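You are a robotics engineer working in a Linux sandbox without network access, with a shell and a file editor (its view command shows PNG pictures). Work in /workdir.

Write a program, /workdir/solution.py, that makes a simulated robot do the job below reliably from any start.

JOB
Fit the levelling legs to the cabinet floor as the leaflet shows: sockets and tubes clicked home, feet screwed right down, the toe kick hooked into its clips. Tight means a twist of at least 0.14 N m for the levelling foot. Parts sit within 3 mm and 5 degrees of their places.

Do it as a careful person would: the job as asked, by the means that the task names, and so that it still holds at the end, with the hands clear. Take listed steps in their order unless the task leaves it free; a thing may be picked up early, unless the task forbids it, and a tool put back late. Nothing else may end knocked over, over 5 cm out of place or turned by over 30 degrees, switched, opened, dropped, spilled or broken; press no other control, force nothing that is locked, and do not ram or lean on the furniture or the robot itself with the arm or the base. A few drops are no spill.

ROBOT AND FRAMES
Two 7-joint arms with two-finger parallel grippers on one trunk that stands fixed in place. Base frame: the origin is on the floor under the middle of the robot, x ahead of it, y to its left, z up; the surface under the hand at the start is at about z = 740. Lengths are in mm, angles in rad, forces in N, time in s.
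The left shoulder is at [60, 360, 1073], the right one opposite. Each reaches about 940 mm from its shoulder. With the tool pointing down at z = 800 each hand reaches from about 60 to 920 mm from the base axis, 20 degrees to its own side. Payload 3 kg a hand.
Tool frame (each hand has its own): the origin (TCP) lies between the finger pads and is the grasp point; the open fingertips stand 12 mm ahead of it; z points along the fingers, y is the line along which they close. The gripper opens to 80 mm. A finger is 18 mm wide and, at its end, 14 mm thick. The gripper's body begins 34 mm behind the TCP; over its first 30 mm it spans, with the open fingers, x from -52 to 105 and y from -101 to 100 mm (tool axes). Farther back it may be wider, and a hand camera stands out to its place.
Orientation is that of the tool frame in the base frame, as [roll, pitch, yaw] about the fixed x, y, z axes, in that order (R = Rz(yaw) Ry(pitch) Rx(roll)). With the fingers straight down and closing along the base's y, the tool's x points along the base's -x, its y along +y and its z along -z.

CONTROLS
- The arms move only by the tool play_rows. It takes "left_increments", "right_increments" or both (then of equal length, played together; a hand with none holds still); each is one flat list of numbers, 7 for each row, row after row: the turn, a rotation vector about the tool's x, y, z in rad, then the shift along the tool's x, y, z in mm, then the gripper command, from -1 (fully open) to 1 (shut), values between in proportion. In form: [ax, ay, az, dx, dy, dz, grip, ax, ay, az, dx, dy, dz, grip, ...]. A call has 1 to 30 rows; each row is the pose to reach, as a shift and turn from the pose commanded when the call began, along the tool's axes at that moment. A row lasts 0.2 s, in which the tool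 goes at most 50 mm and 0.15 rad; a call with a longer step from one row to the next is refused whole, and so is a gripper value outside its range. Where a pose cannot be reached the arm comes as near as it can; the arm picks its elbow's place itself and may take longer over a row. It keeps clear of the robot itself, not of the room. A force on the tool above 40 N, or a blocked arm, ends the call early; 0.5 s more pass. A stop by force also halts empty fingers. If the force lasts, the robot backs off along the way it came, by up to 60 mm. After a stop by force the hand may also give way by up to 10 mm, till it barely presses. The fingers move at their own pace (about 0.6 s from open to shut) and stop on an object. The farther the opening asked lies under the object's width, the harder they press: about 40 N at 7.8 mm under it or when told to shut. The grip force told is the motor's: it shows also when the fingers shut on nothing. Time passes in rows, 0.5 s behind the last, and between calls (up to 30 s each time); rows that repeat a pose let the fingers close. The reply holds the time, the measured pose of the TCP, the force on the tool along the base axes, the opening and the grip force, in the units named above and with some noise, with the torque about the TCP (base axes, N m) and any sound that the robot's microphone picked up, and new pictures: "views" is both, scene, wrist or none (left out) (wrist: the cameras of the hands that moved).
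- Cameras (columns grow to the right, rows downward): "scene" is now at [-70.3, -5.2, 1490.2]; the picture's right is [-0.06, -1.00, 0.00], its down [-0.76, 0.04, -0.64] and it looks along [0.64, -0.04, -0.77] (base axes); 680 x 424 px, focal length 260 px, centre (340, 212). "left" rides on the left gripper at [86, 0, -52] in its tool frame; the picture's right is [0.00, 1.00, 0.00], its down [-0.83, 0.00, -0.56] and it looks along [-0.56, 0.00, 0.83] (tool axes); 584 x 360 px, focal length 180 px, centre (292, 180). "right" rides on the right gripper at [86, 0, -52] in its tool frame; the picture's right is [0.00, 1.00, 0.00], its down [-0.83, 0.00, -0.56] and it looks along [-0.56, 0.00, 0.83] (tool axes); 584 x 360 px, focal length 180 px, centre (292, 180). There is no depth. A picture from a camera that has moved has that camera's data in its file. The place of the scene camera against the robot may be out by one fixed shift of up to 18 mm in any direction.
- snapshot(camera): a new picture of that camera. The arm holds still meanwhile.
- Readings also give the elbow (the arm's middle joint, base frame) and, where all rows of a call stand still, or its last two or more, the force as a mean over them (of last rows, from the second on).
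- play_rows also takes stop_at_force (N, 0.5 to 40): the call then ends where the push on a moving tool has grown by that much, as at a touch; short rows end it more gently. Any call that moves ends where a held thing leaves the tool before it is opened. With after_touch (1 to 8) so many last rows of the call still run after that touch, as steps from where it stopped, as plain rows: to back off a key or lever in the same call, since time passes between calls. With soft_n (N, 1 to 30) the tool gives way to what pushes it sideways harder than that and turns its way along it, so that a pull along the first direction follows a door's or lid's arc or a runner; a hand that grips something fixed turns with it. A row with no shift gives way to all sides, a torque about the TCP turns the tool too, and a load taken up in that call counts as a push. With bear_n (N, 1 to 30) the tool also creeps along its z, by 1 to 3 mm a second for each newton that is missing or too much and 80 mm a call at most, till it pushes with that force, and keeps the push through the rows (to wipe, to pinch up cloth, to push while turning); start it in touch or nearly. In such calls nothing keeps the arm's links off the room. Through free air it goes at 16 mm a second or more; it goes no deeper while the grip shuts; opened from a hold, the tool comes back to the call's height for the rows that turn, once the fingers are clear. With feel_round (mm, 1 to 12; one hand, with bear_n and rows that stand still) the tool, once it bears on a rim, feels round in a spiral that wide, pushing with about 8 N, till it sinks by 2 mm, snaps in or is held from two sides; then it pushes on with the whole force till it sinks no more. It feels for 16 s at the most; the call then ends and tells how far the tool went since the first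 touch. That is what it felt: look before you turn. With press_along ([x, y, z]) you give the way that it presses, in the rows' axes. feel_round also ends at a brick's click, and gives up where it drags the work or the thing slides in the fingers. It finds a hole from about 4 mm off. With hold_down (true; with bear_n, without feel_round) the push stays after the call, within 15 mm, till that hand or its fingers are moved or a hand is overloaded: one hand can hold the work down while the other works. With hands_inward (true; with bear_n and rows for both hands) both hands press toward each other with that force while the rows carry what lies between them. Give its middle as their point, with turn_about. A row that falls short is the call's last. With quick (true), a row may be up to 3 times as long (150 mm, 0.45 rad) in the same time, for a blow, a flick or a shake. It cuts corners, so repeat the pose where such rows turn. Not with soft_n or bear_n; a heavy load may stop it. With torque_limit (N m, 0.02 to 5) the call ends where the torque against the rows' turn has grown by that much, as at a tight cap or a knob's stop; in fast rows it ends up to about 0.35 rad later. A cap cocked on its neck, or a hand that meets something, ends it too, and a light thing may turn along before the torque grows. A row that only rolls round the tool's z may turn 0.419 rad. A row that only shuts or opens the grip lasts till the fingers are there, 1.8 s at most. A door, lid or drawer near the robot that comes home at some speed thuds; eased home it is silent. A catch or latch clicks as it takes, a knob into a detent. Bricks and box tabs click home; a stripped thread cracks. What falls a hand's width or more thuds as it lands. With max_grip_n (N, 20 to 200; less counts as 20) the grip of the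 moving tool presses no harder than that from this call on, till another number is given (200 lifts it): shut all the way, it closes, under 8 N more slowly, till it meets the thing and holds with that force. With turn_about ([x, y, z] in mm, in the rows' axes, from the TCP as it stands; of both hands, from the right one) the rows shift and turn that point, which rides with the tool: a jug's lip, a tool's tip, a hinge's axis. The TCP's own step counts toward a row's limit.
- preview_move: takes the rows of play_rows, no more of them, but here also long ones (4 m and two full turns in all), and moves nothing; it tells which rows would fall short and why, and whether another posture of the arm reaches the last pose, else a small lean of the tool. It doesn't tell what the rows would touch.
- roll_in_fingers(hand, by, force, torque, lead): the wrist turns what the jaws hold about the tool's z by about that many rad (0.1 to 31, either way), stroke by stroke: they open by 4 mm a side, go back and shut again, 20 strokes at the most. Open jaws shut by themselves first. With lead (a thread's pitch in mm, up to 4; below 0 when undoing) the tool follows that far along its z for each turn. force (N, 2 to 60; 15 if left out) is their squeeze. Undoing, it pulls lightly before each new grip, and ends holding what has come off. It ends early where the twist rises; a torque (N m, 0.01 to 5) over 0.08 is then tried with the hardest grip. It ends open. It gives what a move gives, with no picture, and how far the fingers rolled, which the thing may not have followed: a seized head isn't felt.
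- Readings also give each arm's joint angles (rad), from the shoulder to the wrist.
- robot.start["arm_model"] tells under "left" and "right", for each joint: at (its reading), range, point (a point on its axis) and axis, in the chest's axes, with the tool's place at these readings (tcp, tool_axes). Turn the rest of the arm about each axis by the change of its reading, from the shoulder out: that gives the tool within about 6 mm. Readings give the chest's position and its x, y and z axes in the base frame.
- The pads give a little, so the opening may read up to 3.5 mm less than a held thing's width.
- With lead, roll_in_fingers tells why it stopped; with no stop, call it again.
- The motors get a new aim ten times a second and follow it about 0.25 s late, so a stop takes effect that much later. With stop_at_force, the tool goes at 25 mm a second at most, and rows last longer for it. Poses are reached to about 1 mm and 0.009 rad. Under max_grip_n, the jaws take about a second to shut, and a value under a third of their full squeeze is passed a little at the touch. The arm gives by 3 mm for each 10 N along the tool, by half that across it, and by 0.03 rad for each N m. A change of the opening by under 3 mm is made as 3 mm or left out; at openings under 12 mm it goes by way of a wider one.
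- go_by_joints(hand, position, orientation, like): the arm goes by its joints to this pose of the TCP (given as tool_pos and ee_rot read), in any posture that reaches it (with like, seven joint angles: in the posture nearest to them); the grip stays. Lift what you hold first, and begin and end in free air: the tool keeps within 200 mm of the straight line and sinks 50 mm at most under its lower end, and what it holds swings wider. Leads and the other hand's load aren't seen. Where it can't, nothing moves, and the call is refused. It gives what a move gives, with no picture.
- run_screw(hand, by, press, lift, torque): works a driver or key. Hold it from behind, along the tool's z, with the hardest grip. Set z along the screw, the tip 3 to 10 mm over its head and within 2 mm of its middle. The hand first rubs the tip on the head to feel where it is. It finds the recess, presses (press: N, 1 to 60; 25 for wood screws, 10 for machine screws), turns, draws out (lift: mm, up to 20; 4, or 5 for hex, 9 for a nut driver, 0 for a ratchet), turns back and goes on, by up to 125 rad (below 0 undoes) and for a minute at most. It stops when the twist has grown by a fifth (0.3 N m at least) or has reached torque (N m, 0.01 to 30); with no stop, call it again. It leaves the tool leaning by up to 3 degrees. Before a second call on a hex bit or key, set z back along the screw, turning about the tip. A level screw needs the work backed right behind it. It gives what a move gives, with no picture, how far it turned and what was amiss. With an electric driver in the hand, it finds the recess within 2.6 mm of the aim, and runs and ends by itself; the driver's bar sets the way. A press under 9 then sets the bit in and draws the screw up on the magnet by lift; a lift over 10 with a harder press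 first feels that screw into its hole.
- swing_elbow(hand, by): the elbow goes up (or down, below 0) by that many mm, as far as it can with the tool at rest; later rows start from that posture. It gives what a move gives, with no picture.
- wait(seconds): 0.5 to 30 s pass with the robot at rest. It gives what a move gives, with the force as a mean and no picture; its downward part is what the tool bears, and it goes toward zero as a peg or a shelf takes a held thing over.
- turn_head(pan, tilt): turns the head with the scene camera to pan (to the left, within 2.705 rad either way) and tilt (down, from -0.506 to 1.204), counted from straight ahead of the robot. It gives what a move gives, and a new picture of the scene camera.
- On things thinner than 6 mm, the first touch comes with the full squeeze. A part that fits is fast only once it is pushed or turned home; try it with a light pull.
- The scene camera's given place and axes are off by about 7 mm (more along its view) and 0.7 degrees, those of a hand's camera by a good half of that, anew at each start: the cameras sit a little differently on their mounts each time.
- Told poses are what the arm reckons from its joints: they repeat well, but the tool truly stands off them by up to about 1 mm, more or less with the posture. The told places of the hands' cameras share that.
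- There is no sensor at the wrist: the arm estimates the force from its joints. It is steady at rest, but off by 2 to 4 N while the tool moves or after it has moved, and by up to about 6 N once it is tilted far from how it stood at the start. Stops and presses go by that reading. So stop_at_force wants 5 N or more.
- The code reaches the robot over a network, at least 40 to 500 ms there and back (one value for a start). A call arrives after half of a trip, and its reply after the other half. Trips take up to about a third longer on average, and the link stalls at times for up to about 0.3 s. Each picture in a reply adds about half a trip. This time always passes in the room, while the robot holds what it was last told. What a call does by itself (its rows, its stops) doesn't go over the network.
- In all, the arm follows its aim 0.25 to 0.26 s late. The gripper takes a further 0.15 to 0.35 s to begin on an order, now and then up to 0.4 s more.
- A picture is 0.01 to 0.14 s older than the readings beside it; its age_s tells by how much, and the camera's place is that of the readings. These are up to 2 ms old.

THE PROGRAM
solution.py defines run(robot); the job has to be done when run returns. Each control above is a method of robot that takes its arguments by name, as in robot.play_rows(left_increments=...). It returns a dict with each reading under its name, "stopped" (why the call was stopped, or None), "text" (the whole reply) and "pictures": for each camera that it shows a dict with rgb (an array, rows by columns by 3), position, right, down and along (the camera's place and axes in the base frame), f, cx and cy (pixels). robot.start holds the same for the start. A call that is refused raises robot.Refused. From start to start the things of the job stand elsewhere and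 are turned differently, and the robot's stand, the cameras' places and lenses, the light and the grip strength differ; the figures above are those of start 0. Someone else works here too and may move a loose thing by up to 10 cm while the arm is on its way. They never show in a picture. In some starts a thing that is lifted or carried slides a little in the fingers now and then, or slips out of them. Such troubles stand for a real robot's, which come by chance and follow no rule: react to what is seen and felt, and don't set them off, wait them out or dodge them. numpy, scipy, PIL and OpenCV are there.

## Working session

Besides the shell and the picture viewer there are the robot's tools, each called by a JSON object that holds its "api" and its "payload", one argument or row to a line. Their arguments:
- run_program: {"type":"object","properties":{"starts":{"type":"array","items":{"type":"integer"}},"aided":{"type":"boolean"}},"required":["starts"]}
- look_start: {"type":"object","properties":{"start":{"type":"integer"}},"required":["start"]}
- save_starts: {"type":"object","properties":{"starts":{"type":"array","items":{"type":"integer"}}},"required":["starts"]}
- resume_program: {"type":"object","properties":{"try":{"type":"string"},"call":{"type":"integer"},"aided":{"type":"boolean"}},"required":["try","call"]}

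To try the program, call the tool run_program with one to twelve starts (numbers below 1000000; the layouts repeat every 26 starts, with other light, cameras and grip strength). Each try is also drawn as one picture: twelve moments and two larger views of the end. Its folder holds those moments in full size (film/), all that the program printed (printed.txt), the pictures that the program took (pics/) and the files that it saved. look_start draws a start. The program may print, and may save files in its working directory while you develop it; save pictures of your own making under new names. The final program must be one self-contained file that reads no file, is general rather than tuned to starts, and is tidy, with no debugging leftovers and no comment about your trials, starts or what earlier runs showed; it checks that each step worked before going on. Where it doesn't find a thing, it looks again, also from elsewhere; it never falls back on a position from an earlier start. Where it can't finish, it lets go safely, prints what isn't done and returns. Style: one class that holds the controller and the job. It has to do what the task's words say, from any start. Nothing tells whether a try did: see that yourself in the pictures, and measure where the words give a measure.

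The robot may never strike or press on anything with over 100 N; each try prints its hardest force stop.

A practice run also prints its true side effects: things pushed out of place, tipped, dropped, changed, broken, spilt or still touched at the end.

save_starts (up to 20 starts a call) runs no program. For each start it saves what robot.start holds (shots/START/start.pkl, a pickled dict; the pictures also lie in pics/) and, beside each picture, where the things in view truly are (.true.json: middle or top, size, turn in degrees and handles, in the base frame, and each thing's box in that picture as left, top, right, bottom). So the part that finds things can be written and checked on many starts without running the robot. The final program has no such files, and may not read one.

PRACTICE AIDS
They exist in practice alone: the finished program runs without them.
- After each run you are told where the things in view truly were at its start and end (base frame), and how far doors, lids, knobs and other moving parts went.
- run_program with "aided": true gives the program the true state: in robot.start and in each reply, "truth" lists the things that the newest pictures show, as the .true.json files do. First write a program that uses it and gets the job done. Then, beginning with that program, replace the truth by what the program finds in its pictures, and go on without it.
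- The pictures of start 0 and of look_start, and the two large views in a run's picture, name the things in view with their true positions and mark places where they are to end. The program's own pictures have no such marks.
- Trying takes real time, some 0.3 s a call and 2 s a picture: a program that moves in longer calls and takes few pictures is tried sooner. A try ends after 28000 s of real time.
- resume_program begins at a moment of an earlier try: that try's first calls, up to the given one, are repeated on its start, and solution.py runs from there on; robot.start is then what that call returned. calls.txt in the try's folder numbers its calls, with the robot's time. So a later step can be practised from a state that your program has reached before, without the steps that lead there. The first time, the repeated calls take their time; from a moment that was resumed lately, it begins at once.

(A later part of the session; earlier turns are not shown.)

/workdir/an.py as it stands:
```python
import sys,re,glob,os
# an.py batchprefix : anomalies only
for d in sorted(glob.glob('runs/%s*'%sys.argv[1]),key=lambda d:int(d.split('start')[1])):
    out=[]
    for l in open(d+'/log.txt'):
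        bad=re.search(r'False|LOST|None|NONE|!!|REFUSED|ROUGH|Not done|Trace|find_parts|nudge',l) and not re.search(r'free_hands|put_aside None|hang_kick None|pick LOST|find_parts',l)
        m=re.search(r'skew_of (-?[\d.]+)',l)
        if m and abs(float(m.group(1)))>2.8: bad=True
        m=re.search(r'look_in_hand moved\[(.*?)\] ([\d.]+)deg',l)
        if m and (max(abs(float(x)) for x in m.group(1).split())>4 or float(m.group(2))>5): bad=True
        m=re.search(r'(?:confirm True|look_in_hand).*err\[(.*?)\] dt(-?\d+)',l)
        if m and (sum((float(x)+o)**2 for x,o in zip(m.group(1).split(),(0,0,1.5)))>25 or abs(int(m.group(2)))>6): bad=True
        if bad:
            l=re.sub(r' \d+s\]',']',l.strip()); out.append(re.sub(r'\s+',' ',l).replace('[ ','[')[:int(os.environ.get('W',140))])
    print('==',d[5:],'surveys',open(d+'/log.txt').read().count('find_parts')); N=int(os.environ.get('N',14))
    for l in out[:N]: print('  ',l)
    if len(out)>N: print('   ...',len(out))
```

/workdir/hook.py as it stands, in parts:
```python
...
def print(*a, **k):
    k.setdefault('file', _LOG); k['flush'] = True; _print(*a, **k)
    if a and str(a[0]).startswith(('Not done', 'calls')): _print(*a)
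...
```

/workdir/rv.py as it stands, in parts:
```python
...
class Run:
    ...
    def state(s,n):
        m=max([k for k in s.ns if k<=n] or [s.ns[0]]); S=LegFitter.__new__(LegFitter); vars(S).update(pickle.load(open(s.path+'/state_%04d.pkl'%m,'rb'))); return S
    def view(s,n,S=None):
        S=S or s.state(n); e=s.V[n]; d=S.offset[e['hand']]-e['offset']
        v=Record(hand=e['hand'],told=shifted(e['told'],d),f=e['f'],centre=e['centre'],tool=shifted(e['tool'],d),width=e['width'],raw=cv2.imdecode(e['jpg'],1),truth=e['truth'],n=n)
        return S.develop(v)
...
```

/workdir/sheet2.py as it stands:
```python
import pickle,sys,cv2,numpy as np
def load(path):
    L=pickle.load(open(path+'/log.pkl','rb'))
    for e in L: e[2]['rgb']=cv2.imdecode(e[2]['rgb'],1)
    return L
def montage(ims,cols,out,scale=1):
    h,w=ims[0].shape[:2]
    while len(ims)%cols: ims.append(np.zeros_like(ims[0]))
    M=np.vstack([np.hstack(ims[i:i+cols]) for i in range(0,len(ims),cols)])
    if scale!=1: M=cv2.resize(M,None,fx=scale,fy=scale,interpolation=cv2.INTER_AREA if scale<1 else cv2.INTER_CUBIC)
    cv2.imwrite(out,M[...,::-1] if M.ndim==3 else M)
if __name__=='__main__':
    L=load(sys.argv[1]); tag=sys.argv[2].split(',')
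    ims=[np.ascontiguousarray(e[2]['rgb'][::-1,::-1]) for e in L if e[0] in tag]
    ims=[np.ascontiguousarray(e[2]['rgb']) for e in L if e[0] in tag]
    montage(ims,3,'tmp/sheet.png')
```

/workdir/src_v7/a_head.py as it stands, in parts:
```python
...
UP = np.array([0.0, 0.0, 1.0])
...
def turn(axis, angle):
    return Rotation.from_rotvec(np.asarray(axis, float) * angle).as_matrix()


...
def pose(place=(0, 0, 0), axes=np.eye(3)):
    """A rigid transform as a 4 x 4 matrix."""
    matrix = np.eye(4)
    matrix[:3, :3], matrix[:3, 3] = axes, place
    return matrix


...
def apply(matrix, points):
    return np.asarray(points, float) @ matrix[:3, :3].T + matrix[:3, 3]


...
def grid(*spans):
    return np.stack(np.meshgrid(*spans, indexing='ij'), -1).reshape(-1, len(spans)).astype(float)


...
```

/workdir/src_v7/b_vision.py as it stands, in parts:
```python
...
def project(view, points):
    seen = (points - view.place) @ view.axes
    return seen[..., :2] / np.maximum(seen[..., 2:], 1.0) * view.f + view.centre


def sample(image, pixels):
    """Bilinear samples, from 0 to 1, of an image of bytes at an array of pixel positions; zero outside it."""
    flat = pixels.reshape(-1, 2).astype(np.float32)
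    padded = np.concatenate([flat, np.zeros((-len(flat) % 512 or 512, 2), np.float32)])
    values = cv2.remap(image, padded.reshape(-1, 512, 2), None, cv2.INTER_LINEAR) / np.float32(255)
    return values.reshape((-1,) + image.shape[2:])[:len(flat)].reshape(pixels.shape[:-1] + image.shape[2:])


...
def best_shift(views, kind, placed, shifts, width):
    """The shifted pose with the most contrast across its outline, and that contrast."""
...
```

{"api": "run_program", "payload": {
  "starts": [212,213,214,215,216,217,218,219,220,221,222,223],
  "aided": false
}}

```text
start 212: the program ran to its end; ended at 1368 s after 578 calls; force stops 0; side effects: none; picture: runs/034_start212/film.png
truly, at the start (base frame, mm): toe kick clip middle [524.0, -121.0, 749.0], turned -43.0 degrees; toe kick clip middle [446.0, -194.0, 749.0], turned -172.0 degrees; toe kick board middle [615.0, -330.0, 791.0], turned 0.0 degrees; leg socket middle [641.0, 434.0, 766.0], turned -90.0 degrees; leg tube middle [471.0, 360.0, 755.0], turned 72.0 degrees; levelling foot middle [569.0, -232.0, 760.0], turned 134.0 degrees; leg socket middle [588.0, 299.0, 761.0], turned 97.0 degrees; leg tube middle [489.0, 503.0, 755.0], turned 168.0 degrees; levelling foot middle [544.0, -420.0, 760.0], turned -170.0 degrees; leg socket middle [729.0, 434.0, 766.0], turned -90.0 degrees; leg tube middle [506.0, 280.0, 755.0], turned -17.0 degrees; levelling foot middle [788.0, -140.0, 760.0], turned -59.0 degrees; leg socket middle [734.0, 292.0, 761.0], turned 173.0 degrees; leg tube middle [556.0, 407.0, 755.0], turned -102.0 degrees; levelling foot middle [907.0, -129.0, 760.0], turned -134.0 degrees; cabinet floor panel middle [610.0, 90.0, 749.0], turned -90.0 degrees
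truly, at the end (base frame, mm): toe kick clip middle [559.0, 192.0, 795.0], turned -91.0 degrees; toe kick clip middle [558.0, -9.0, 795.0], turned -89.0 degrees; toe kick board middle [526.0, 92.0, 804.0], turned -90.0 degrees; leg socket middle [569.0, -9.0, 766.0], turned -90.0 degrees; leg tube middle [699.0, 191.0, 800.0], turned 88.0 degrees; levelling foot middle [569.0, 191.0, 834.0], turned 90.0 degrees; leg socket middle [569.0, 191.0, 766.0], turned -73.0 degrees; leg tube middle [569.0, 191.0, 800.0], turned 67.0 degrees; levelling foot middle [569.0, -9.0, 834.0], turned 85.0 degrees; leg socket middle [699.0, -9.0, 766.0], turned -90.0 degrees; leg tube middle [699.0, -9.0, 800.0], turned 54.0 degrees; levelling foot middle [699.0, -9.0, 834.0], turned -74.0 degrees; leg socket middle [699.0, 191.0, 766.0], turned -102.0 degrees; leg tube middle [569.0, -9.0, 800.0], turned 44.0 degrees; levelling foot middle [699.0, 191.0, 834.0], turned -76.0 degrees
calls 578 rss 271 time 1368 cpu 58

start 213: the program ran to its end; ended at 1642 s after 678 calls; force stops 0; side effects: none; picture: runs/034_start213/film.png
truly, at the start (base frame, mm): toe kick clip middle [515.0, -319.0, 749.0], turned -125.0 degrees; toe kick clip middle [571.0, -413.0, 749.0], turned 95.0 degrees; toe kick board middle [615.0, -530.0, 791.0], turned 0.0 degrees; leg socket middle [641.0, 234.0, 766.0], turned -90.0 degrees; leg tube middle [509.0, 116.0, 755.0], turned 123.0 degrees; levelling foot middle [720.0, -484.0, 757.0], turned 154.0 degrees; leg socket middle [662.0, 87.0, 761.0], turned 98.0 degrees; leg tube middle [482.0, 233.0, 755.0], turned -151.0 degrees; levelling foot middle [561.0, -584.0, 760.0], turned -84.0 degrees; leg socket middle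 [864.0, 255.0, 760.0], turned -113.0 degrees; leg tube middle [577.0, 125.0, 755.0], turned -105.0 degrees; levelling foot middle [646.0, -304.0, 762.0], turned -117.0 degrees; leg socket middle [785.0, 150.0, 761.0], turned -46.0 degrees; leg tube middle [514.0, 313.0, 755.0], turned 142.0 degrees; levelling foot middle [777.0, -392.0, 760.0], turned 73.0 degrees; cabinet floor panel middle [610.0, -110.0, 749.0], turned -90.0 degrees
truly, at the end (base frame, mm): toe kick clip middle [558.0, -211.0, 795.0], turned -91.0 degrees; toe kick clip middle [560.0, -11.0, 795.0], turned -91.0 degrees; toe kick board middle [528.0, -112.0, 804.0], turned -91.0 degrees; leg socket middle [569.0, -211.0, 766.0], turned 0.0 degrees; leg tube middle [569.0, -211.0, 800.0], turned -34.0 degrees; levelling foot middle [699.0, -11.0, 834.0], turned 71.0 degrees; leg socket middle [699.0, -11.0, 766.0], turned -169.0 degrees; leg tube middle [569.0, -11.0, 800.0], turned 45.0 degrees; levelling foot middle [699.0, -211.0, 834.0], turned 171.0 degrees; leg socket middle [569.0, -11.0, 766.0], turned 129.0 degrees; leg tube middle [699.0, -211.0, 800.0], turned 100.0 degrees; levelling foot middle [569.0, -11.0, 834.0], turned 154.0 degrees; leg socket middle [699.0, -211.0, 766.0], turned -175.0 degrees; leg tube middle [699.0, -11.0, 800.0], turned 84.0 degrees; levelling foot middle [569.0, -211.0, 834.0], turned 74.0 degrees
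calls 677 rss 292 time 1641 cpu 67

start 214: the program ran to its end; ended at 1350 s after 569 calls; force stops 0; side effects: none; picture: runs/034_start214/film.png
truly, at the start (base frame, mm): toe kick clip middle [565.0, -366.0, 749.0], turned -82.0 degrees; toe kick clip middle [484.0, -433.0, 749.0], turned -104.0 degrees; toe kick board middle [615.0, -530.0, 791.0], turned 0.0 degrees; leg socket middle [705.0, 289.0, 761.0], turned 8.0 degrees; leg tube middle [456.0, 126.0, 755.0], turned -71.0 degrees; levelling foot middle [802.0, -161.0, 760.0], turned -122.0 degrees; leg socket middle [641.0, 146.0, 766.0], turned -90.0 degrees; leg tube middle [556.0, 235.0, 755.0], turned 122.0 degrees; levelling foot middle [427.0, -348.0, 760.0], turned -56.0 degrees; leg socket middle [802.0, 255.0, 760.0], turned 38.0 degrees; leg tube middle [571.0, 140.0, 776.0], turned -76.0 degrees; levelling foot middle [860.0, -446.0, 760.0], turned -144.0 degrees; leg socket middle [792.0, 152.0, 760.0], turned 32.0 degrees; leg tube middle [614.0, 347.0, 755.0], turned 9.0 degrees; levelling foot middle [644.0, -632.0, 760.0], turned -40.0 degrees; cabinet floor panel middle [610.0, -110.0, 749.0], turned -90.0 degrees
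truly, at the end (base frame, mm): toe kick clip middle [559.0, -208.0, 795.0], turned -88.0 degrees; toe kick clip middle [559.0, -9.0, 795.0], turned -89.0 degrees; toe kick board middle [527.0, -108.0, 804.0], turned -91.0 degrees; leg socket middle [699.0, -209.0, 766.0], turned -153.0 degrees; leg tube middle [699.0, -9.0, 800.0], turned -91.0 degrees; levelling foot middle [569.0, -9.0, 834.0], turned -106.0 degrees; leg socket middle [569.0, -9.0, 766.0], turned -59.0 degrees; leg tube middle [699.0, -209.0, 800.0], turned 91.0 degrees; levelling foot middle [699.0, -209.0, 834.0], turned -176.0 degrees; leg socket middle [699.0, -9.0, 766.0], turned -7.0 degrees; leg tube middle [569.0, -209.0, 800.0], turned 77.0 degrees; levelling foot middle [699.0, -9.0, 834.0], turned 35.0 degrees; leg socket middle [569.0, -209.0, 766.0], turned -148.0 degrees; leg tube middle [569.0, -9.0, 800.0], turned 45.0 degrees; levelling foot middle [569.0, -209.0, 834.0], turned -98.0 degrees
calls 569 rss 274 time 1350 cpu 74

start 215: the program ran to its end; ended at 1871 s after 809 calls; force stops 0; side effects: none; picture: runs/034_start215/film.png
truly, at the start (base frame, mm): toe kick clip middle [471.0, -228.0, 749.0], turned -66.0 degrees; toe kick clip middle [491.0, -338.0, 749.0], turned 9.0 degrees; toe kick board middle [615.0, -430.0, 791.0], turned 0.0 degrees; leg socket middle [641.0, 334.0, 766.0], turned -90.0 degrees; leg tube middle [467.0, 217.0, 755.0], turned 19.0 degrees; levelling foot middle [491.0, -525.0, 760.0], turned 174.0 degrees; leg socket middle [683.0, 184.0, 761.0], turned 29.0 degrees; leg tube middle [480.0, 398.0, 755.0], turned -170.0 degrees; levelling foot middle [828.0, -332.0, 760.0], turned -126.0 degrees; leg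 socket middle [788.0, 331.0, 761.0], turned -168.0 degrees; leg tube middle [561.0, 242.0, 755.0], turned 102.0 degrees; levelling foot middle [786.0, -233.0, 760.0], turned 123.0 degrees; leg socket middle [795.0, 227.0, 761.0], turned -83.0 degrees; leg tube middle [588.0, 417.0, 755.0], turned 109.0 degrees; levelling foot middle [594.0, -328.0, 760.0], turned 154.0 degrees; cabinet floor panel middle [610.0, -10.0, 749.0], turned -90.0 degrees
truly, at the end (base frame, mm): toe kick clip middle [560.0, 90.0, 795.0], turned -90.0 degrees; toe kick clip middle [559.0, -110.0, 795.0], turned -91.0 degrees; toe kick board middle [527.0, -10.0, 804.0], turned -90.0 degrees; leg socket middle [571.0, 90.0, 766.0], turned -1.0 degrees; leg tube middle [569.0, -110.0, 800.0], turned -15.0 degrees; levelling foot middle [699.0, -111.0, 834.0], turned 69.0 degrees; leg socket middle [569.0, -110.0, 766.0], turned 124.0 degrees; leg tube middle [571.0, 90.0, 800.0], turned 111.0 degrees; levelling foot middle [571.0, 90.0, 834.0], turned -180.0 degrees; leg socket middle [701.0, 89.0, 766.0], turned -66.0 degrees; leg tube middle [699.0, -111.0, 800.0], turned 77.0 degrees; levelling foot middle [569.0, -110.0, 834.0], turned 26.0 degrees; leg socket middle [699.0, -111.0, 766.0], turned -72.0 degrees; leg tube middle [701.0, 89.0, 800.0], turned 89.0 degrees; levelling foot middle [701.0, 89.0, 834.0], turned -25.0 degrees
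calls 809 rss 300 time 1871 cpu 84

start 216: the program ran to its end; ended at 1671 s after 657 calls; force stops 0; side effects: none; picture: runs/034_start216/film.png
truly, at the start (base frame, mm): toe kick clip middle [519.0, -299.0, 749.0], turned -177.0 degrees; toe kick clip middle [524.0, -381.0, 749.0], turned -101.0 degrees; toe kick board middle [615.0, -480.0, 791.0], turned 0.0 degrees; leg socket middle [590.0, 378.0, 760.0], turned -8.0 degrees; leg tube middle [485.0, 173.0, 755.0], turned 18.0 degrees; levelling foot middle [705.0, -239.0, 760.0], turned 171.0 degrees; leg socket middle [632.0, 138.0, 761.0], turned -156.0 degrees; leg tube middle [433.0, 289.0, 755.0], turned -24.0 degrees; levelling foot middle [641.0, -384.0, 763.0], turned -90.0 degrees; leg socket middle [793.0, 300.0, 761.0], turned -69.0 degrees; leg tube middle [559.0, 166.0, 755.0], turned -98.0 degrees; levelling foot middle [812.0, -323.0, 760.0], turned 176.0 degrees; leg socket middle [729.0, 196.0, 766.0], turned -90.0 degrees; leg tube middle [536.0, 244.0, 755.0], turned -164.0 degrees; levelling foot middle [625.0, -573.0, 760.0], turned -26.0 degrees; cabinet floor panel middle [610.0, -60.0, 749.0], turned -90.0 degrees
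truly, at the end (base frame, mm): toe kick clip middle [561.0, 41.0, 795.0], turned -91.0 degrees; toe kick clip middle [560.0, -159.0, 795.0], turned -90.0 degrees; toe kick board middle [527.0, -59.0, 804.0], turned -91.0 degrees; leg socket middle [571.0, 41.0, 766.0], turned 38.0 degrees; leg tube middle [570.0, -159.0, 800.0], turned -23.0 degrees; levelling foot middle [701.0, 40.0, 834.0], turned -147.0 degrees; leg socket middle [701.0, 40.0, 766.0], turned -56.0 degrees; leg tube middle [700.0, -160.0, 800.0], turned 77.0 degrees; levelling foot middle [700.0, -160.0, 834.0], turned 0.0 degrees; leg socket middle [700.0, -160.0, 766.0], turned -102.0 degrees; leg tube middle [571.0, 41.0, 800.0], turned 22.0 degrees; levelling foot middle [570.0, -159.0, 834.0], turned -153.0 degrees; leg socket middle [570.0, -159.0, 766.0], turned -45.0 degrees; leg tube middle [701.0, 40.0, 800.0], turned 89.0 degrees; levelling foot middle [571.0, 41.0, 834.0], turned -101.0 degrees
calls 657 rss 275 time 1670 cpu 66

start 217: the program ran to its end; ended at 1495 s after 639 calls; force stops 0; side effects: none; picture: runs/034_start217/film.png
truly, at the start (base frame, mm): toe kick clip middle [468.0, -228.0, 749.0], turned -173.0 degrees; toe kick clip middle [561.0, -258.0, 749.0], turned -27.0 degrees; toe kick board middle [615.0, -380.0, 791.0], turned 0.0 degrees; leg socket middle [621.0, 451.0, 761.0], turned -148.0 degrees; leg tube middle [437.0, 255.0, 755.0], turned -172.0 degrees; levelling foot middle [590.0, -162.0, 760.0], turned -173.0 degrees; leg socket middle [641.0, 296.0, 766.0], turned -90.0 degrees; leg tube middle [497.0, 495.0, 755.0], turned -131.0 degrees; levelling foot middle [641.0, -284.0, 763.0], turned -90.0 degrees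; leg socket middle [748.0, 445.0, 761.0], turned 151.0 degrees; leg tube middle [563.0, 281.0, 755.0], turned 15.0 degrees; levelling foot middle [841.0, -118.0, 760.0], turned 56.0 degrees; leg socket middle [787.0, 289.0, 761.0], turned 73.0 degrees; leg tube middle [552.0, 350.0, 755.0], turned -21.0 degrees; levelling foot middle [784.0, -313.0, 760.0], turned -128.0 degrees; cabinet floor panel middle [610.0, 40.0, 749.0], turned -90.0 degrees
truly, at the end (base frame, mm): toe kick clip middle [559.0, -60.0, 795.0], turned -89.0 degrees; toe kick clip middle [561.0, 140.0, 795.0], turned -89.0 degrees; toe kick board middle [527.0, 41.0, 804.0], turned -91.0 degrees; leg socket middle [569.0, -59.0, 766.0], turned 134.0 degrees; leg tube middle [701.0, 140.0, 800.0], turned 78.0 degrees; levelling foot middle [701.0, 140.0, 834.0], turned -129.0 degrees; leg socket middle [699.0, -60.0, 766.0], turned -91.0 degrees; leg tube middle [571.0, 141.0, 800.0], turned 21.0 degrees; levelling foot middle [571.0, 141.0, 834.0], turned -14.0 degrees; leg socket middle [701.0, 140.0, 766.0], turned 54.0 degrees; leg tube middle [699.0, -60.0, 800.0], turned -67.0 degrees; levelling foot middle [699.0, -60.0, 834.0], turned 43.0 degrees; leg socket middle [571.0, 141.0, 766.0], turned 90.0 degrees; leg tube middle [569.0, -59.0, 800.0], turned 44.0 degrees; levelling foot middle [569.0, -59.0, 834.0], turned -66.0 degrees
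calls 639 rss 273 time 1495 cpu 69

start 218: the program ran to its end; ended at 1759 s after 844 calls; force stops 0; side effects: none; picture: runs/034_start218/film.png
truly, at the start (base frame, mm): toe kick clip middle [534.0, -284.0, 749.0], turned -123.0 degrees; toe kick clip middle [600.0, -372.0, 749.0], turned 72.0 degrees; toe kick board middle [665.0, -430.0, 791.0], turned 0.0 degrees; leg socket middle [672.0, 391.0, 761.0], turned -74.0 degrees; leg tube middle [533.0, 198.0, 755.0], turned -126.0 degrees; levelling foot middle [643.0, -286.0, 760.0], turned -109.0 degrees; leg socket middle [702.0, 186.0, 761.0], turned 15.0 degrees; leg tube middle [600.0, 460.0, 755.0], turned 40.0 degrees; levelling foot middle [656.0, -527.0, 760.0], turned 38.0 degrees; leg socket middle [836.0, 334.0, 761.0], turned 52.0 degrees; leg tube middle [508.0, 294.0, 755.0], turned -68.0 degrees; levelling foot middle [821.0, -301.0, 762.0], turned -117.0 degrees; leg socket middle [779.0, 246.0, 766.0], turned -90.0 degrees; leg tube middle [591.0, 379.0, 755.0], turned 119.0 degrees; levelling foot middle [843.0, -209.0, 760.0], turned 73.0 degrees; cabinet floor panel middle [660.0, -10.0, 749.0], turned -90.0 degrees
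truly, at the end (base frame, mm): toe kick clip middle [611.0, 91.0, 795.0], turned -91.0 degrees; toe kick clip middle [609.0, -109.0, 795.0], turned -91.0 degrees; toe kick board middle [577.0, -8.0, 804.0], turned -90.0 degrees; leg socket middle [619.0, -109.0, 766.0], turned 19.0 degrees; leg tube middle [749.0, -110.0, 800.0], turned 132.0 degrees; levelling foot middle [619.0, -109.0, 834.0], turned 71.0 degrees; leg socket middle [749.0, -110.0, 766.0], turned 44.0 degrees; leg tube middle [620.0, 91.0, 800.0], turned 44.0 degrees; levelling foot middle [620.0, 91.0, 834.0], turned -82.0 degrees; leg socket middle [620.0, 91.0, 766.0], turned -168.0 degrees; leg tube middle [750.0, 90.0, 800.0], turned 90.0 degrees; levelling foot middle [750.0, 90.0, 834.0], turned 6.0 degrees; leg socket middle [750.0, 90.0, 766.0], turned 90.0 degrees; leg tube middle [619.0, -109.0, 800.0], turned 131.0 degrees; levelling foot middle [749.0, -110.0, 834.0], turned -92.0 degrees
calls 844 rss 313 time 1758 cpu 115

start 219: the program ran to its end; ended at 30 s after 18 calls; force stops 0; side effects: none; picture: runs/034_start219/film.png
truly, at the start (base frame, mm): toe kick clip middle [539.0, -259.0, 749.0], turned 74.0 degrees; toe kick clip middle [514.0, -408.0, 749.0], turned -174.0 degrees; toe kick board middle [615.0, -480.0, 791.0], turned 0.0 degrees; leg socket middle [703.0, 382.0, 760.0], turned 161.0 degrees; leg tube middle [448.0, 196.0, 755.0], turned -111.0 degrees; levelling foot middle [877.0, -240.0, 760.0], turned 57.0 degrees; leg socket middle [641.0, 196.0, 766.0], turned -90.0 degrees; leg tube middle [540.0, 226.0, 755.0], turned 30.0 degrees; levelling foot middle [641.0, -384.0, 763.0], turned -90.0 degrees; leg socket middle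 [729.0, 284.0, 766.0], turned -90.0 degrees; leg tube middle [548.0, 140.0, 755.0], turned 10.0 degrees; levelling foot middle [847.0, -383.0, 760.0], turned 58.0 degrees; leg socket middle [729.0, 196.0, 766.0], turned -90.0 degrees; leg tube middle [569.0, 298.0, 776.0], turned -86.0 degrees; levelling foot middle [557.0, -572.0, 760.0], turned 163.0 degrees; cabinet floor panel middle [610.0, -60.0, 749.0], turned -90.0 degrees
truly, at the end (base frame, mm): toe kick clip middle [539.0, -259.0, 749.0], turned 74.0 degrees; toe kick clip middle [514.0, -408.0, 749.0], turned -174.0 degrees; toe kick board middle [615.0, -480.0, 791.0], turned 0.0 degrees; leg socket middle [703.0, 382.0, 760.0], turned 161.0 degrees; leg tube middle [448.0, 196.0, 755.0], turned -111.0 degrees; levelling foot middle [877.0, -240.0, 760.0], turned 57.0 degrees; leg socket middle [641.0, 196.0, 766.0], turned -90.0 degrees; leg tube middle [540.0, 226.0, 755.0], turned 30.0 degrees; levelling foot middle [641.0, -384.0, 763.0], turned -90.0 degrees; leg socket middle [729.0, 284.0, 766.0], turned -90.0 degrees; leg tube middle [548.0, 140.0, 755.0], turned 10.0 degrees; levelling foot middle [847.0, -383.0, 760.0], turned 58.0 degrees; leg socket middle [729.0, 196.0, 766.0], turned -90.0 degrees; leg tube middle [569.0, 298.0, 776.0], turned -86.0 degrees; levelling foot middle [557.0, -572.0, 760.0], turned 163.0 degrees
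Not done: the floor panel was not found
calls 18 rss 200 time 30 cpu 2

start 220: the program ran to its end; ended at 1906 s after 704 calls; force stops 0; side effects: none; picture: runs/034_start220/film.png
truly, at the start (base frame, mm): toe kick clip middle [618.0, -379.0, 749.0], turned -80.0 degrees; toe kick clip middle [568.0, -481.0, 749.0], turned 176.0 degrees; toe kick board middle [665.0, -580.0, 791.0], turned 0.0 degrees; leg socket middle [528.0, 260.0, 760.0], turned 110.0 degrees; leg tube middle [601.0, 40.0, 755.0], turned 14.0 degrees; levelling foot middle [475.0, -396.0, 760.0], turned -143.0 degrees; leg socket middle [691.0, 96.0, 766.0], turned -90.0 degrees; leg tube middle [511.0, 92.0, 755.0], turned 94.0 degrees; levelling foot middle [883.0, -509.0, 760.0], turned -97.0 degrees; leg socket middle [783.0, 250.0, 760.0], turned -103.0 degrees; leg tube middle [582.0, 101.0, 776.0], turned -107.0 degrees; levelling foot middle [829.0, -409.0, 760.0], turned 169.0 degrees; leg socket middle [779.0, 96.0, 766.0], turned -90.0 degrees; leg tube middle [617.0, 176.0, 755.0], turned -156.0 degrees; levelling foot middle [552.0, -674.0, 760.0], turned -34.0 degrees; cabinet floor panel middle [660.0, -160.0, 749.0], turned -90.0 degrees
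truly, at the end (base frame, mm): toe kick clip middle [610.0, -260.0, 795.0], turned -91.0 degrees; toe kick clip middle [611.0, -61.0, 795.0], turned -90.0 degrees; toe kick board middle [578.0, -161.0, 804.0], turned -90.0 degrees; leg socket middle [621.0, -61.0, 766.0], turned -175.0 degrees; leg tube middle [751.0, -61.0, 800.0], turned -55.0 degrees; levelling foot middle [751.0, -261.0, 834.0], turned 54.0 degrees; leg socket middle [751.0, -61.0, 766.0], turned -90.0 degrees; leg tube middle [621.0, -261.0, 800.0], turned -74.0 degrees; levelling foot middle [621.0, -261.0, 834.0], turned -37.0 degrees; leg socket middle [751.0, -261.0, 766.0], turned 33.0 degrees; leg tube middle [621.0, -61.0, 800.0], turned -3.0 degrees; levelling foot middle [621.0, -61.0, 834.0], turned 169.0 degrees; leg socket middle [621.0, -261.0, 766.0], turned 44.0 degrees; leg tube middle [751.0, -261.0, 800.0], turned 86.0 degrees; levelling foot middle [751.0, -61.0, 834.0], turned -93.0 degrees
calls 703 rss 324 time 1905 cpu 87

start 221: the program ran to its end; ended at 1335 s after 569 calls; force stops 0; side effects: none; picture: runs/034_start221/film.png
truly, at the start (base frame, mm): toe kick clip middle [472.0, -370.0, 749.0], turned 92.0 degrees; toe kick clip middle [561.0, -403.0, 749.0], turned 157.0 degrees; toe kick board middle [615.0, -530.0, 791.0], turned 0.0 degrees; leg socket middle [641.0, 234.0, 766.0], turned -90.0 degrees; leg tube middle [540.0, 78.0, 755.0], turned 86.0 degrees; levelling foot middle [641.0, -346.0, 763.0], turned -90.0 degrees; leg socket middle [641.0, 82.0, 761.0], turned -96.0 degrees; leg tube middle [478.0, 172.0, 755.0], turned 109.0 degrees; levelling foot middle [683.0, -618.0, 760.0], turned -86.0 degrees; leg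 socket middle [799.0, 240.0, 761.0], turned -92.0 degrees; leg tube middle [568.0, 128.0, 755.0], turned -53.0 degrees; levelling foot middle [801.0, -71.0, 760.0], turned 109.0 degrees; leg socket middle [724.0, 83.0, 761.0], turned -79.0 degrees; leg tube middle [553.0, 243.0, 755.0], turned -180.0 degrees; levelling foot middle [861.0, -394.0, 760.0], turned 36.0 degrees; cabinet floor panel middle [610.0, -110.0, 749.0], turned -90.0 degrees
truly, at the end (base frame, mm): toe kick clip middle [559.0, -209.0, 795.0], turned -91.0 degrees; toe kick clip middle [561.0, -10.0, 795.0], turned -90.0 degrees; toe kick board middle [526.0, -109.0, 804.0], turned -91.0 degrees; leg socket middle [569.0, -210.0, 766.0], turned -90.0 degrees; leg tube middle [571.0, -10.0, 800.0], turned 122.0 degrees; levelling foot middle [571.0, -10.0, 834.0], turned -164.0 degrees; leg socket middle [571.0, -10.0, 766.0], turned -12.0 degrees; leg tube middle [569.0, -210.0, 800.0], turned -89.0 degrees; levelling foot middle [701.0, -11.0, 834.0], turned -161.0 degrees; leg socket middle [699.0, -211.0, 766.0], turned -105.0 degrees; leg tube middle [699.0, -211.0, 800.0], turned 132.0 degrees; levelling foot middle [699.0, -211.0, 834.0], turned -26.0 degrees; leg socket middle [701.0, -11.0, 766.0], turned 12.0 degrees; leg tube middle [701.0, -11.0, 800.0], turned 90.0 degrees; levelling foot middle [569.0, -210.0, 834.0], turned 38.0 degrees
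calls 568 rss 272 time 1335 cpu 60

start 222: the program ran to its end; ended at 1432 s after 618 calls; force stops 0; side effects: none; picture: runs/034_start222/film.png
truly, at the start (base frame, mm): toe kick clip middle [453.0, -116.0, 749.0], turned -53.0 degrees; toe kick clip middle [576.0, -225.0, 749.0], turned -112.0 degrees; toe kick board middle [615.0, -330.0, 791.0], turned 0.0 degrees; leg socket middle [538.0, 535.0, 760.0], turned 71.0 degrees; leg tube middle [490.0, 321.0, 755.0], turned 0.0 degrees; levelling foot middle [570.0, -423.0, 760.0], turned -34.0 degrees; leg socket middle [641.0, 346.0, 766.0], turned -90.0 degrees; leg tube middle [464.0, 388.0, 755.0], turned 37.0 degrees; levelling foot middle [535.0, -105.0, 760.0], turned 13.0 degrees; leg socket middle [741.0, 519.0, 760.0], turned 24.0 degrees; leg tube middle [567.0, 364.0, 755.0], turned 88.0 degrees; levelling foot middle [798.0, -78.0, 760.0], turned 99.0 degrees; leg socket middle [782.0, 351.0, 761.0], turned 79.0 degrees; leg tube middle [588.0, 435.0, 776.0], turned -103.0 degrees; levelling foot middle [713.0, -290.0, 757.0], turned 0.0 degrees; cabinet floor panel middle [610.0, 90.0, 749.0], turned -90.0 degrees
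truly, at the end (base frame, mm): toe kick clip middle [560.0, 190.0, 795.0], turned -91.0 degrees; toe kick clip middle [558.0, -10.0, 795.0], turned -90.0 degrees; toe kick board middle [527.0, 90.0, 804.0], turned -90.0 degrees; leg socket middle [699.0, -11.0, 766.0], turned 72.0 degrees; leg tube middle [699.0, -11.0, 800.0], turned -69.0 degrees; levelling foot middle [570.0, 190.0, 834.0], turned -109.0 degrees; leg socket middle [570.0, 190.0, 766.0], turned 0.0 degrees; leg tube middle [569.0, -10.0, 800.0], turned -46.0 degrees; levelling foot middle [699.0, -11.0, 834.0], turned -62.0 degrees; leg socket middle [700.0, 189.0, 766.0], turned 69.0 degrees; leg tube middle [570.0, 190.0, 800.0], turned 88.0 degrees; levelling foot middle [569.0, -10.0, 834.0], turned 99.0 degrees; leg socket middle [569.0, -10.0, 766.0], turned -55.0 degrees; leg tube middle [700.0, 189.0, 800.0], turned -150.0 degrees; levelling foot middle [700.0, 189.0, 834.0], turned 147.0 degrees
calls 618 rss 275 time 1432 cpu 75

start 223: the program ran to its end; ended at 1981 s after 839 calls; force stops 0; side effects: none; picture: runs/034_start223/film.png
truly, at the start (base frame, mm): toe kick clip middle [452.0, -297.0, 749.0], turned -79.0 degrees; toe kick clip middle [493.0, -418.0, 749.0], turned 47.0 degrees; toe kick board middle [615.0, -480.0, 791.0], turned 0.0 degrees; leg socket middle [641.0, 284.0, 766.0], turned -90.0 degrees; leg tube middle [500.0, 178.0, 755.0], turned -4.0 degrees; levelling foot middle [592.0, -409.0, 760.0], turned 103.0 degrees; leg socket middle [641.0, 196.0, 766.0], turned -90.0 degrees; leg tube middle [489.0, 271.0, 755.0], turned -162.0 degrees; levelling foot middle [807.0, -359.0, 760.0], turned -86.0 degrees; leg socket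 middle [764.0, 333.0, 761.0], turned -63.0 degrees; leg tube middle [577.0, 213.0, 755.0], turned -95.0 degrees; levelling foot middle [817.0, -172.0, 760.0], turned -111.0 degrees; leg socket middle [785.0, 191.0, 761.0], turned -78.0 degrees; leg tube middle [525.0, 365.0, 755.0], turned -9.0 degrees; levelling foot middle [552.0, -304.0, 760.0], turned 6.0 degrees; cabinet floor panel middle [610.0, -60.0, 749.0], turned -90.0 degrees
truly, at the end (base frame, mm): toe kick clip middle [561.0, 41.0, 795.0], turned -90.0 degrees; toe kick clip middle [559.0, -159.0, 795.0], turned -90.0 degrees; toe kick board middle [528.0, -59.0, 804.0], turned -90.0 degrees; leg socket middle [700.0, 40.0, 766.0], turned -1.0 degrees; leg tube middle [569.0, -159.0, 800.0], turned -24.0 degrees; levelling foot middle [700.0, 40.0, 834.0], turned 133.0 degrees; leg socket middle [570.0, 41.0, 766.0], turned -76.0 degrees; leg tube middle [700.0, 40.0, 800.0], turned -168.0 degrees; levelling foot middle [569.0, -159.0, 834.0], turned -71.0 degrees; leg socket middle [569.0, -159.0, 766.0], turned -146.0 degrees; leg tube middle [699.0, -160.0, 800.0], turned -169.0 degrees; levelling foot middle [699.0, -160.0, 834.0], turned -72.0 degrees; leg socket middle [699.0, -160.0, 766.0], turned -122.0 degrees; leg tube middle [570.0, 41.0, 800.0], turned 129.0 degrees; levelling foot middle [570.0, 41.0, 834.0], turned -24.0 degrees
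calls 838 rss 319 time 1981 cpu 112
```

```bash
cd /workdir; cat runs/034_start219/trace.txt | cut -c1-160; cat > tmp/a.py <<'E'
from rv import *
R=Run('runs/034_start219'); S=R.state(99); ims=[]
for n in sorted(R.V):
    v=R.view(n,S); middle = np.array([635, 0, 758.]); shifts = grid(range(-200, 201, 8), range(-360, 361, 8), [0])
    placed, contrast = max((best_shift([v], 'panel', pose(middle, turn(UP, yaw)), shifts, 6) for yaw in (-0.1, 0, 0.1)), key=lambda e: e[1])
    u=project(v,apply(pose([610,-60,758]),grid(range(-80,81,20),range(-70,71,20),[0])))
    print(n,placed[:3,3],contrast,255*np.median(sample(v.raw,u),0))
    ims.append(np.hstack([v.raw,np.dstack([v.tones['plain']]*3)]))
cv2.imwrite('tmp/o.png',np.vstack(ims[:2])[:,:,::-1])
E
python3 tmp/a.py; python3 an.py 034
```

```text
1 2s go_by_joints l   -> [330.1, 620.8, 1010.0] F[1.0, 0.4, 1.2] w80.0 
2 5s go_by_joints r   -> [329.5, -619.7, 1010.4] F[0.2, -0.5, -0.3] w80.0 
3 7s go_by_joints r   -> [438.1, -329.9, 1018.4] F[1.1, -0.6, -0.3] w80.0 
4 10s go_by_joints r   -> [545.9, -41.0, 976.2] F[1.1, 0.1, -1.1] w80.0 
5 11s wait r   -> [545.9, -40.9, 976.3] F[1.2, 0.1, -1.1] w80.0 
7 14s go_by_joints r   -> [595.9, -198.9, 976.2] F[0.7, 0.0, -0.9] w80.0 
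8 15s wait r   -> [595.9, -198.8, 976.0] F[0.5, 0.0, -1.1] w80.0 
10 18s go_by_joints r   -> [507.4, 119.3, 976.0] F[-0.2, -0.4, -1.2] w80.0 
11 19s wait r   -> [507.3, 119.2, 975.7] F[-0.3, -0.4, -1.2] w80.0 
13 21s go_by_joints r   -> [665.4, 0.6, 975.7] F[0.3, -1.0, -0.5] w80.0 
14 22s wait r   -> [665.3, 0.8, 975.8] F[0.1, -1.0, -0.5] w80.0 
16 25s play_rows r  5x[ 0.  0.  0. -1.] -> [666.3, -0.6, 975.7] F[0.1, -1.2, -1.0] w80.0 
  [16 25s] free_hands None
17 28s go_by_joints r   -> [498.2, -310.2, 1017.5] F[1.1, 0.1, 0.3] w80.0 
18 30s go_by_joints r   -> [329.7, -620.0, 1009.8] F[0.7, 0.2, -0.6] w80.0 
6 [747. 312. 758.] 0.179239815124754 [133. 143. 156.]
9 [603. -64. 758.] 0.17904635714746944 [129.5 139.  151. ]
12 [603. -72. 758.] 0.233644458661688 [134.  143.5 156. ]
15 [619. -64. 758.] 0.23303398705660164 [131.  140.  153.5]
== 034_start212 surveys 1
   [258] plan left ROUGH tube at[505. 282. 754.] t90 lean0 gap4 cost47 -> rest t89 lean0 at[630. 93.]
   [372] skew_of 3.2deg
   [508] look_in_hand moved[-0.6 0. 10.7] 0.1deg w46.8
== 034_start213 surveys 1
   REFUSED 364 go_by_joints it found no way there; nothing moved
   [420] look_in_hand moved[1.7 -0. 1.7] 6.0deg w38.6
   [484] look_in_hand moved[1.9 -0. 0.4] 7.9deg w47.6
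   [540] plan right ROUGH foot at[718. -484. 757.] t58 lean30 gap5 cost49 -> rest t59 lean29 at[718. -112.]
== 034_start214 surveys 1
== 034_start215 surveys 4
   [318] draw_up LOST
   !! 467 912s play_rows r 5x[-0.2 0.1 -116.2 1. ] -> [826.6, -333.1, 898.9] F[0.2, 0.5, 0.2] w0.0 ['stopped in row 5 (right hand): the held th
   !! 527 1009s play_rows r 5x[0. -1. -117. 1.] -> [785.5, -234.5, 875.4] F[1.0, -0.1, 1.4] w0.0 ['stopped in row 4 (right hand): the held thin
   [665] look_in_hand moved[-1.7 0. 5.4] 3.0deg w47.1
== 034_start216 surveys 2
   [327] look_in_hand moved[-2. -0. -2.7] 5.7deg w28.6
   [476] plan right ROUGH foot at[705. -238. 760.] t37 lean10 gap2 cost35 -> rest t0 lean44 at[500. -113.]
   [488] draw_up LOST
   [495] look_in_hand None w17.6
== 034_start217 surveys 1
   [136] look_in_hand moved[-5.9 -0. 8.5] 1.1deg w41.1
   [169] look_in_hand moved[-2. -0. 8.4] 2.4deg w40.0
   [227] look_in_hand moved[-10.2 0. 6. ] 0.2deg w29.4
== 034_start218 surveys 5
   [207] draw_up LOST
   !! 297 494s play_rows l 5x[75.1 0.1 -90.1 1. ] -> [598.7, 364.8, 872.6] F[0.2, 1.8, -0.8] w0.0 ['stopped in row 4 (left hand): the held thin
   [367] look_in_hand moved[0.2 -0. -0.9] 5.9deg w29.1
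   [442] look_in_hand moved[-5.7 0. 3.6] 0.5deg w28.8
   !! 462 780s play_rows r 4x[0.2 1. -98.3 1. ] -> [552.6, -10.8, 927.4] F[0.4, -0.4, 0.3] w0.0 ['stopped in row 4 (right hand): the held thing
   [556] plan right ROUGH clip at[591. -369. 748.] t0 lean20 gap5 cost27 -> rest t0 lean20 at[551. -9.]
   !! 569 949s go_by_joints r -> [544.3, -15.8, 898.0] F[-0.1, 1.7, 1.5] w11.7 ['heard: thud', 'stopped (right hand): the held thing left the t
   [569] travel False
   [569] set_down LOST
   [570] set_down LOST
   [570] put_aside LOST
== 034_start219 surveys 0
   Not done: the floor panel was not found
== 034_start220 surveys 2
   [266] confirm False tube t89 v1.9
   [495] skew_of 7.8deg
   REFUSED 605 go_by_joints it found no way there; nothing moved
== 034_start221 surveys 1
   REFUSED 236 go_by_joints it found no way there; nothing moved
== 034_start222 surveys 1
   [345] plan left ROUGH clip at[584. -229. 748.] t0 lean20 gap6 cost27 -> rest t0 lean19 at[498. 91.]
   [402] skew_of 4.0deg
== 034_start223 surveys 2
   [262] confirm False tube t89 v1.4
   [402] look_in_hand moved[-5.3 0. 0.9] 7.0deg w28.8
   [420] click_home False
   [424] look_in_hand moved[-1.9 0. -3.6] 10.8deg w28.8
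   [444] slide_in False h69.7 off[7. 5.3]
   [512] plan right ROUGH tube at[579. 213. 754.] t86 lean0 gap4 cost47 -> rest t89 lean3 at[720. -59.]
   REFUSED 547 go_by_joints it found no way there; nothing moved
```

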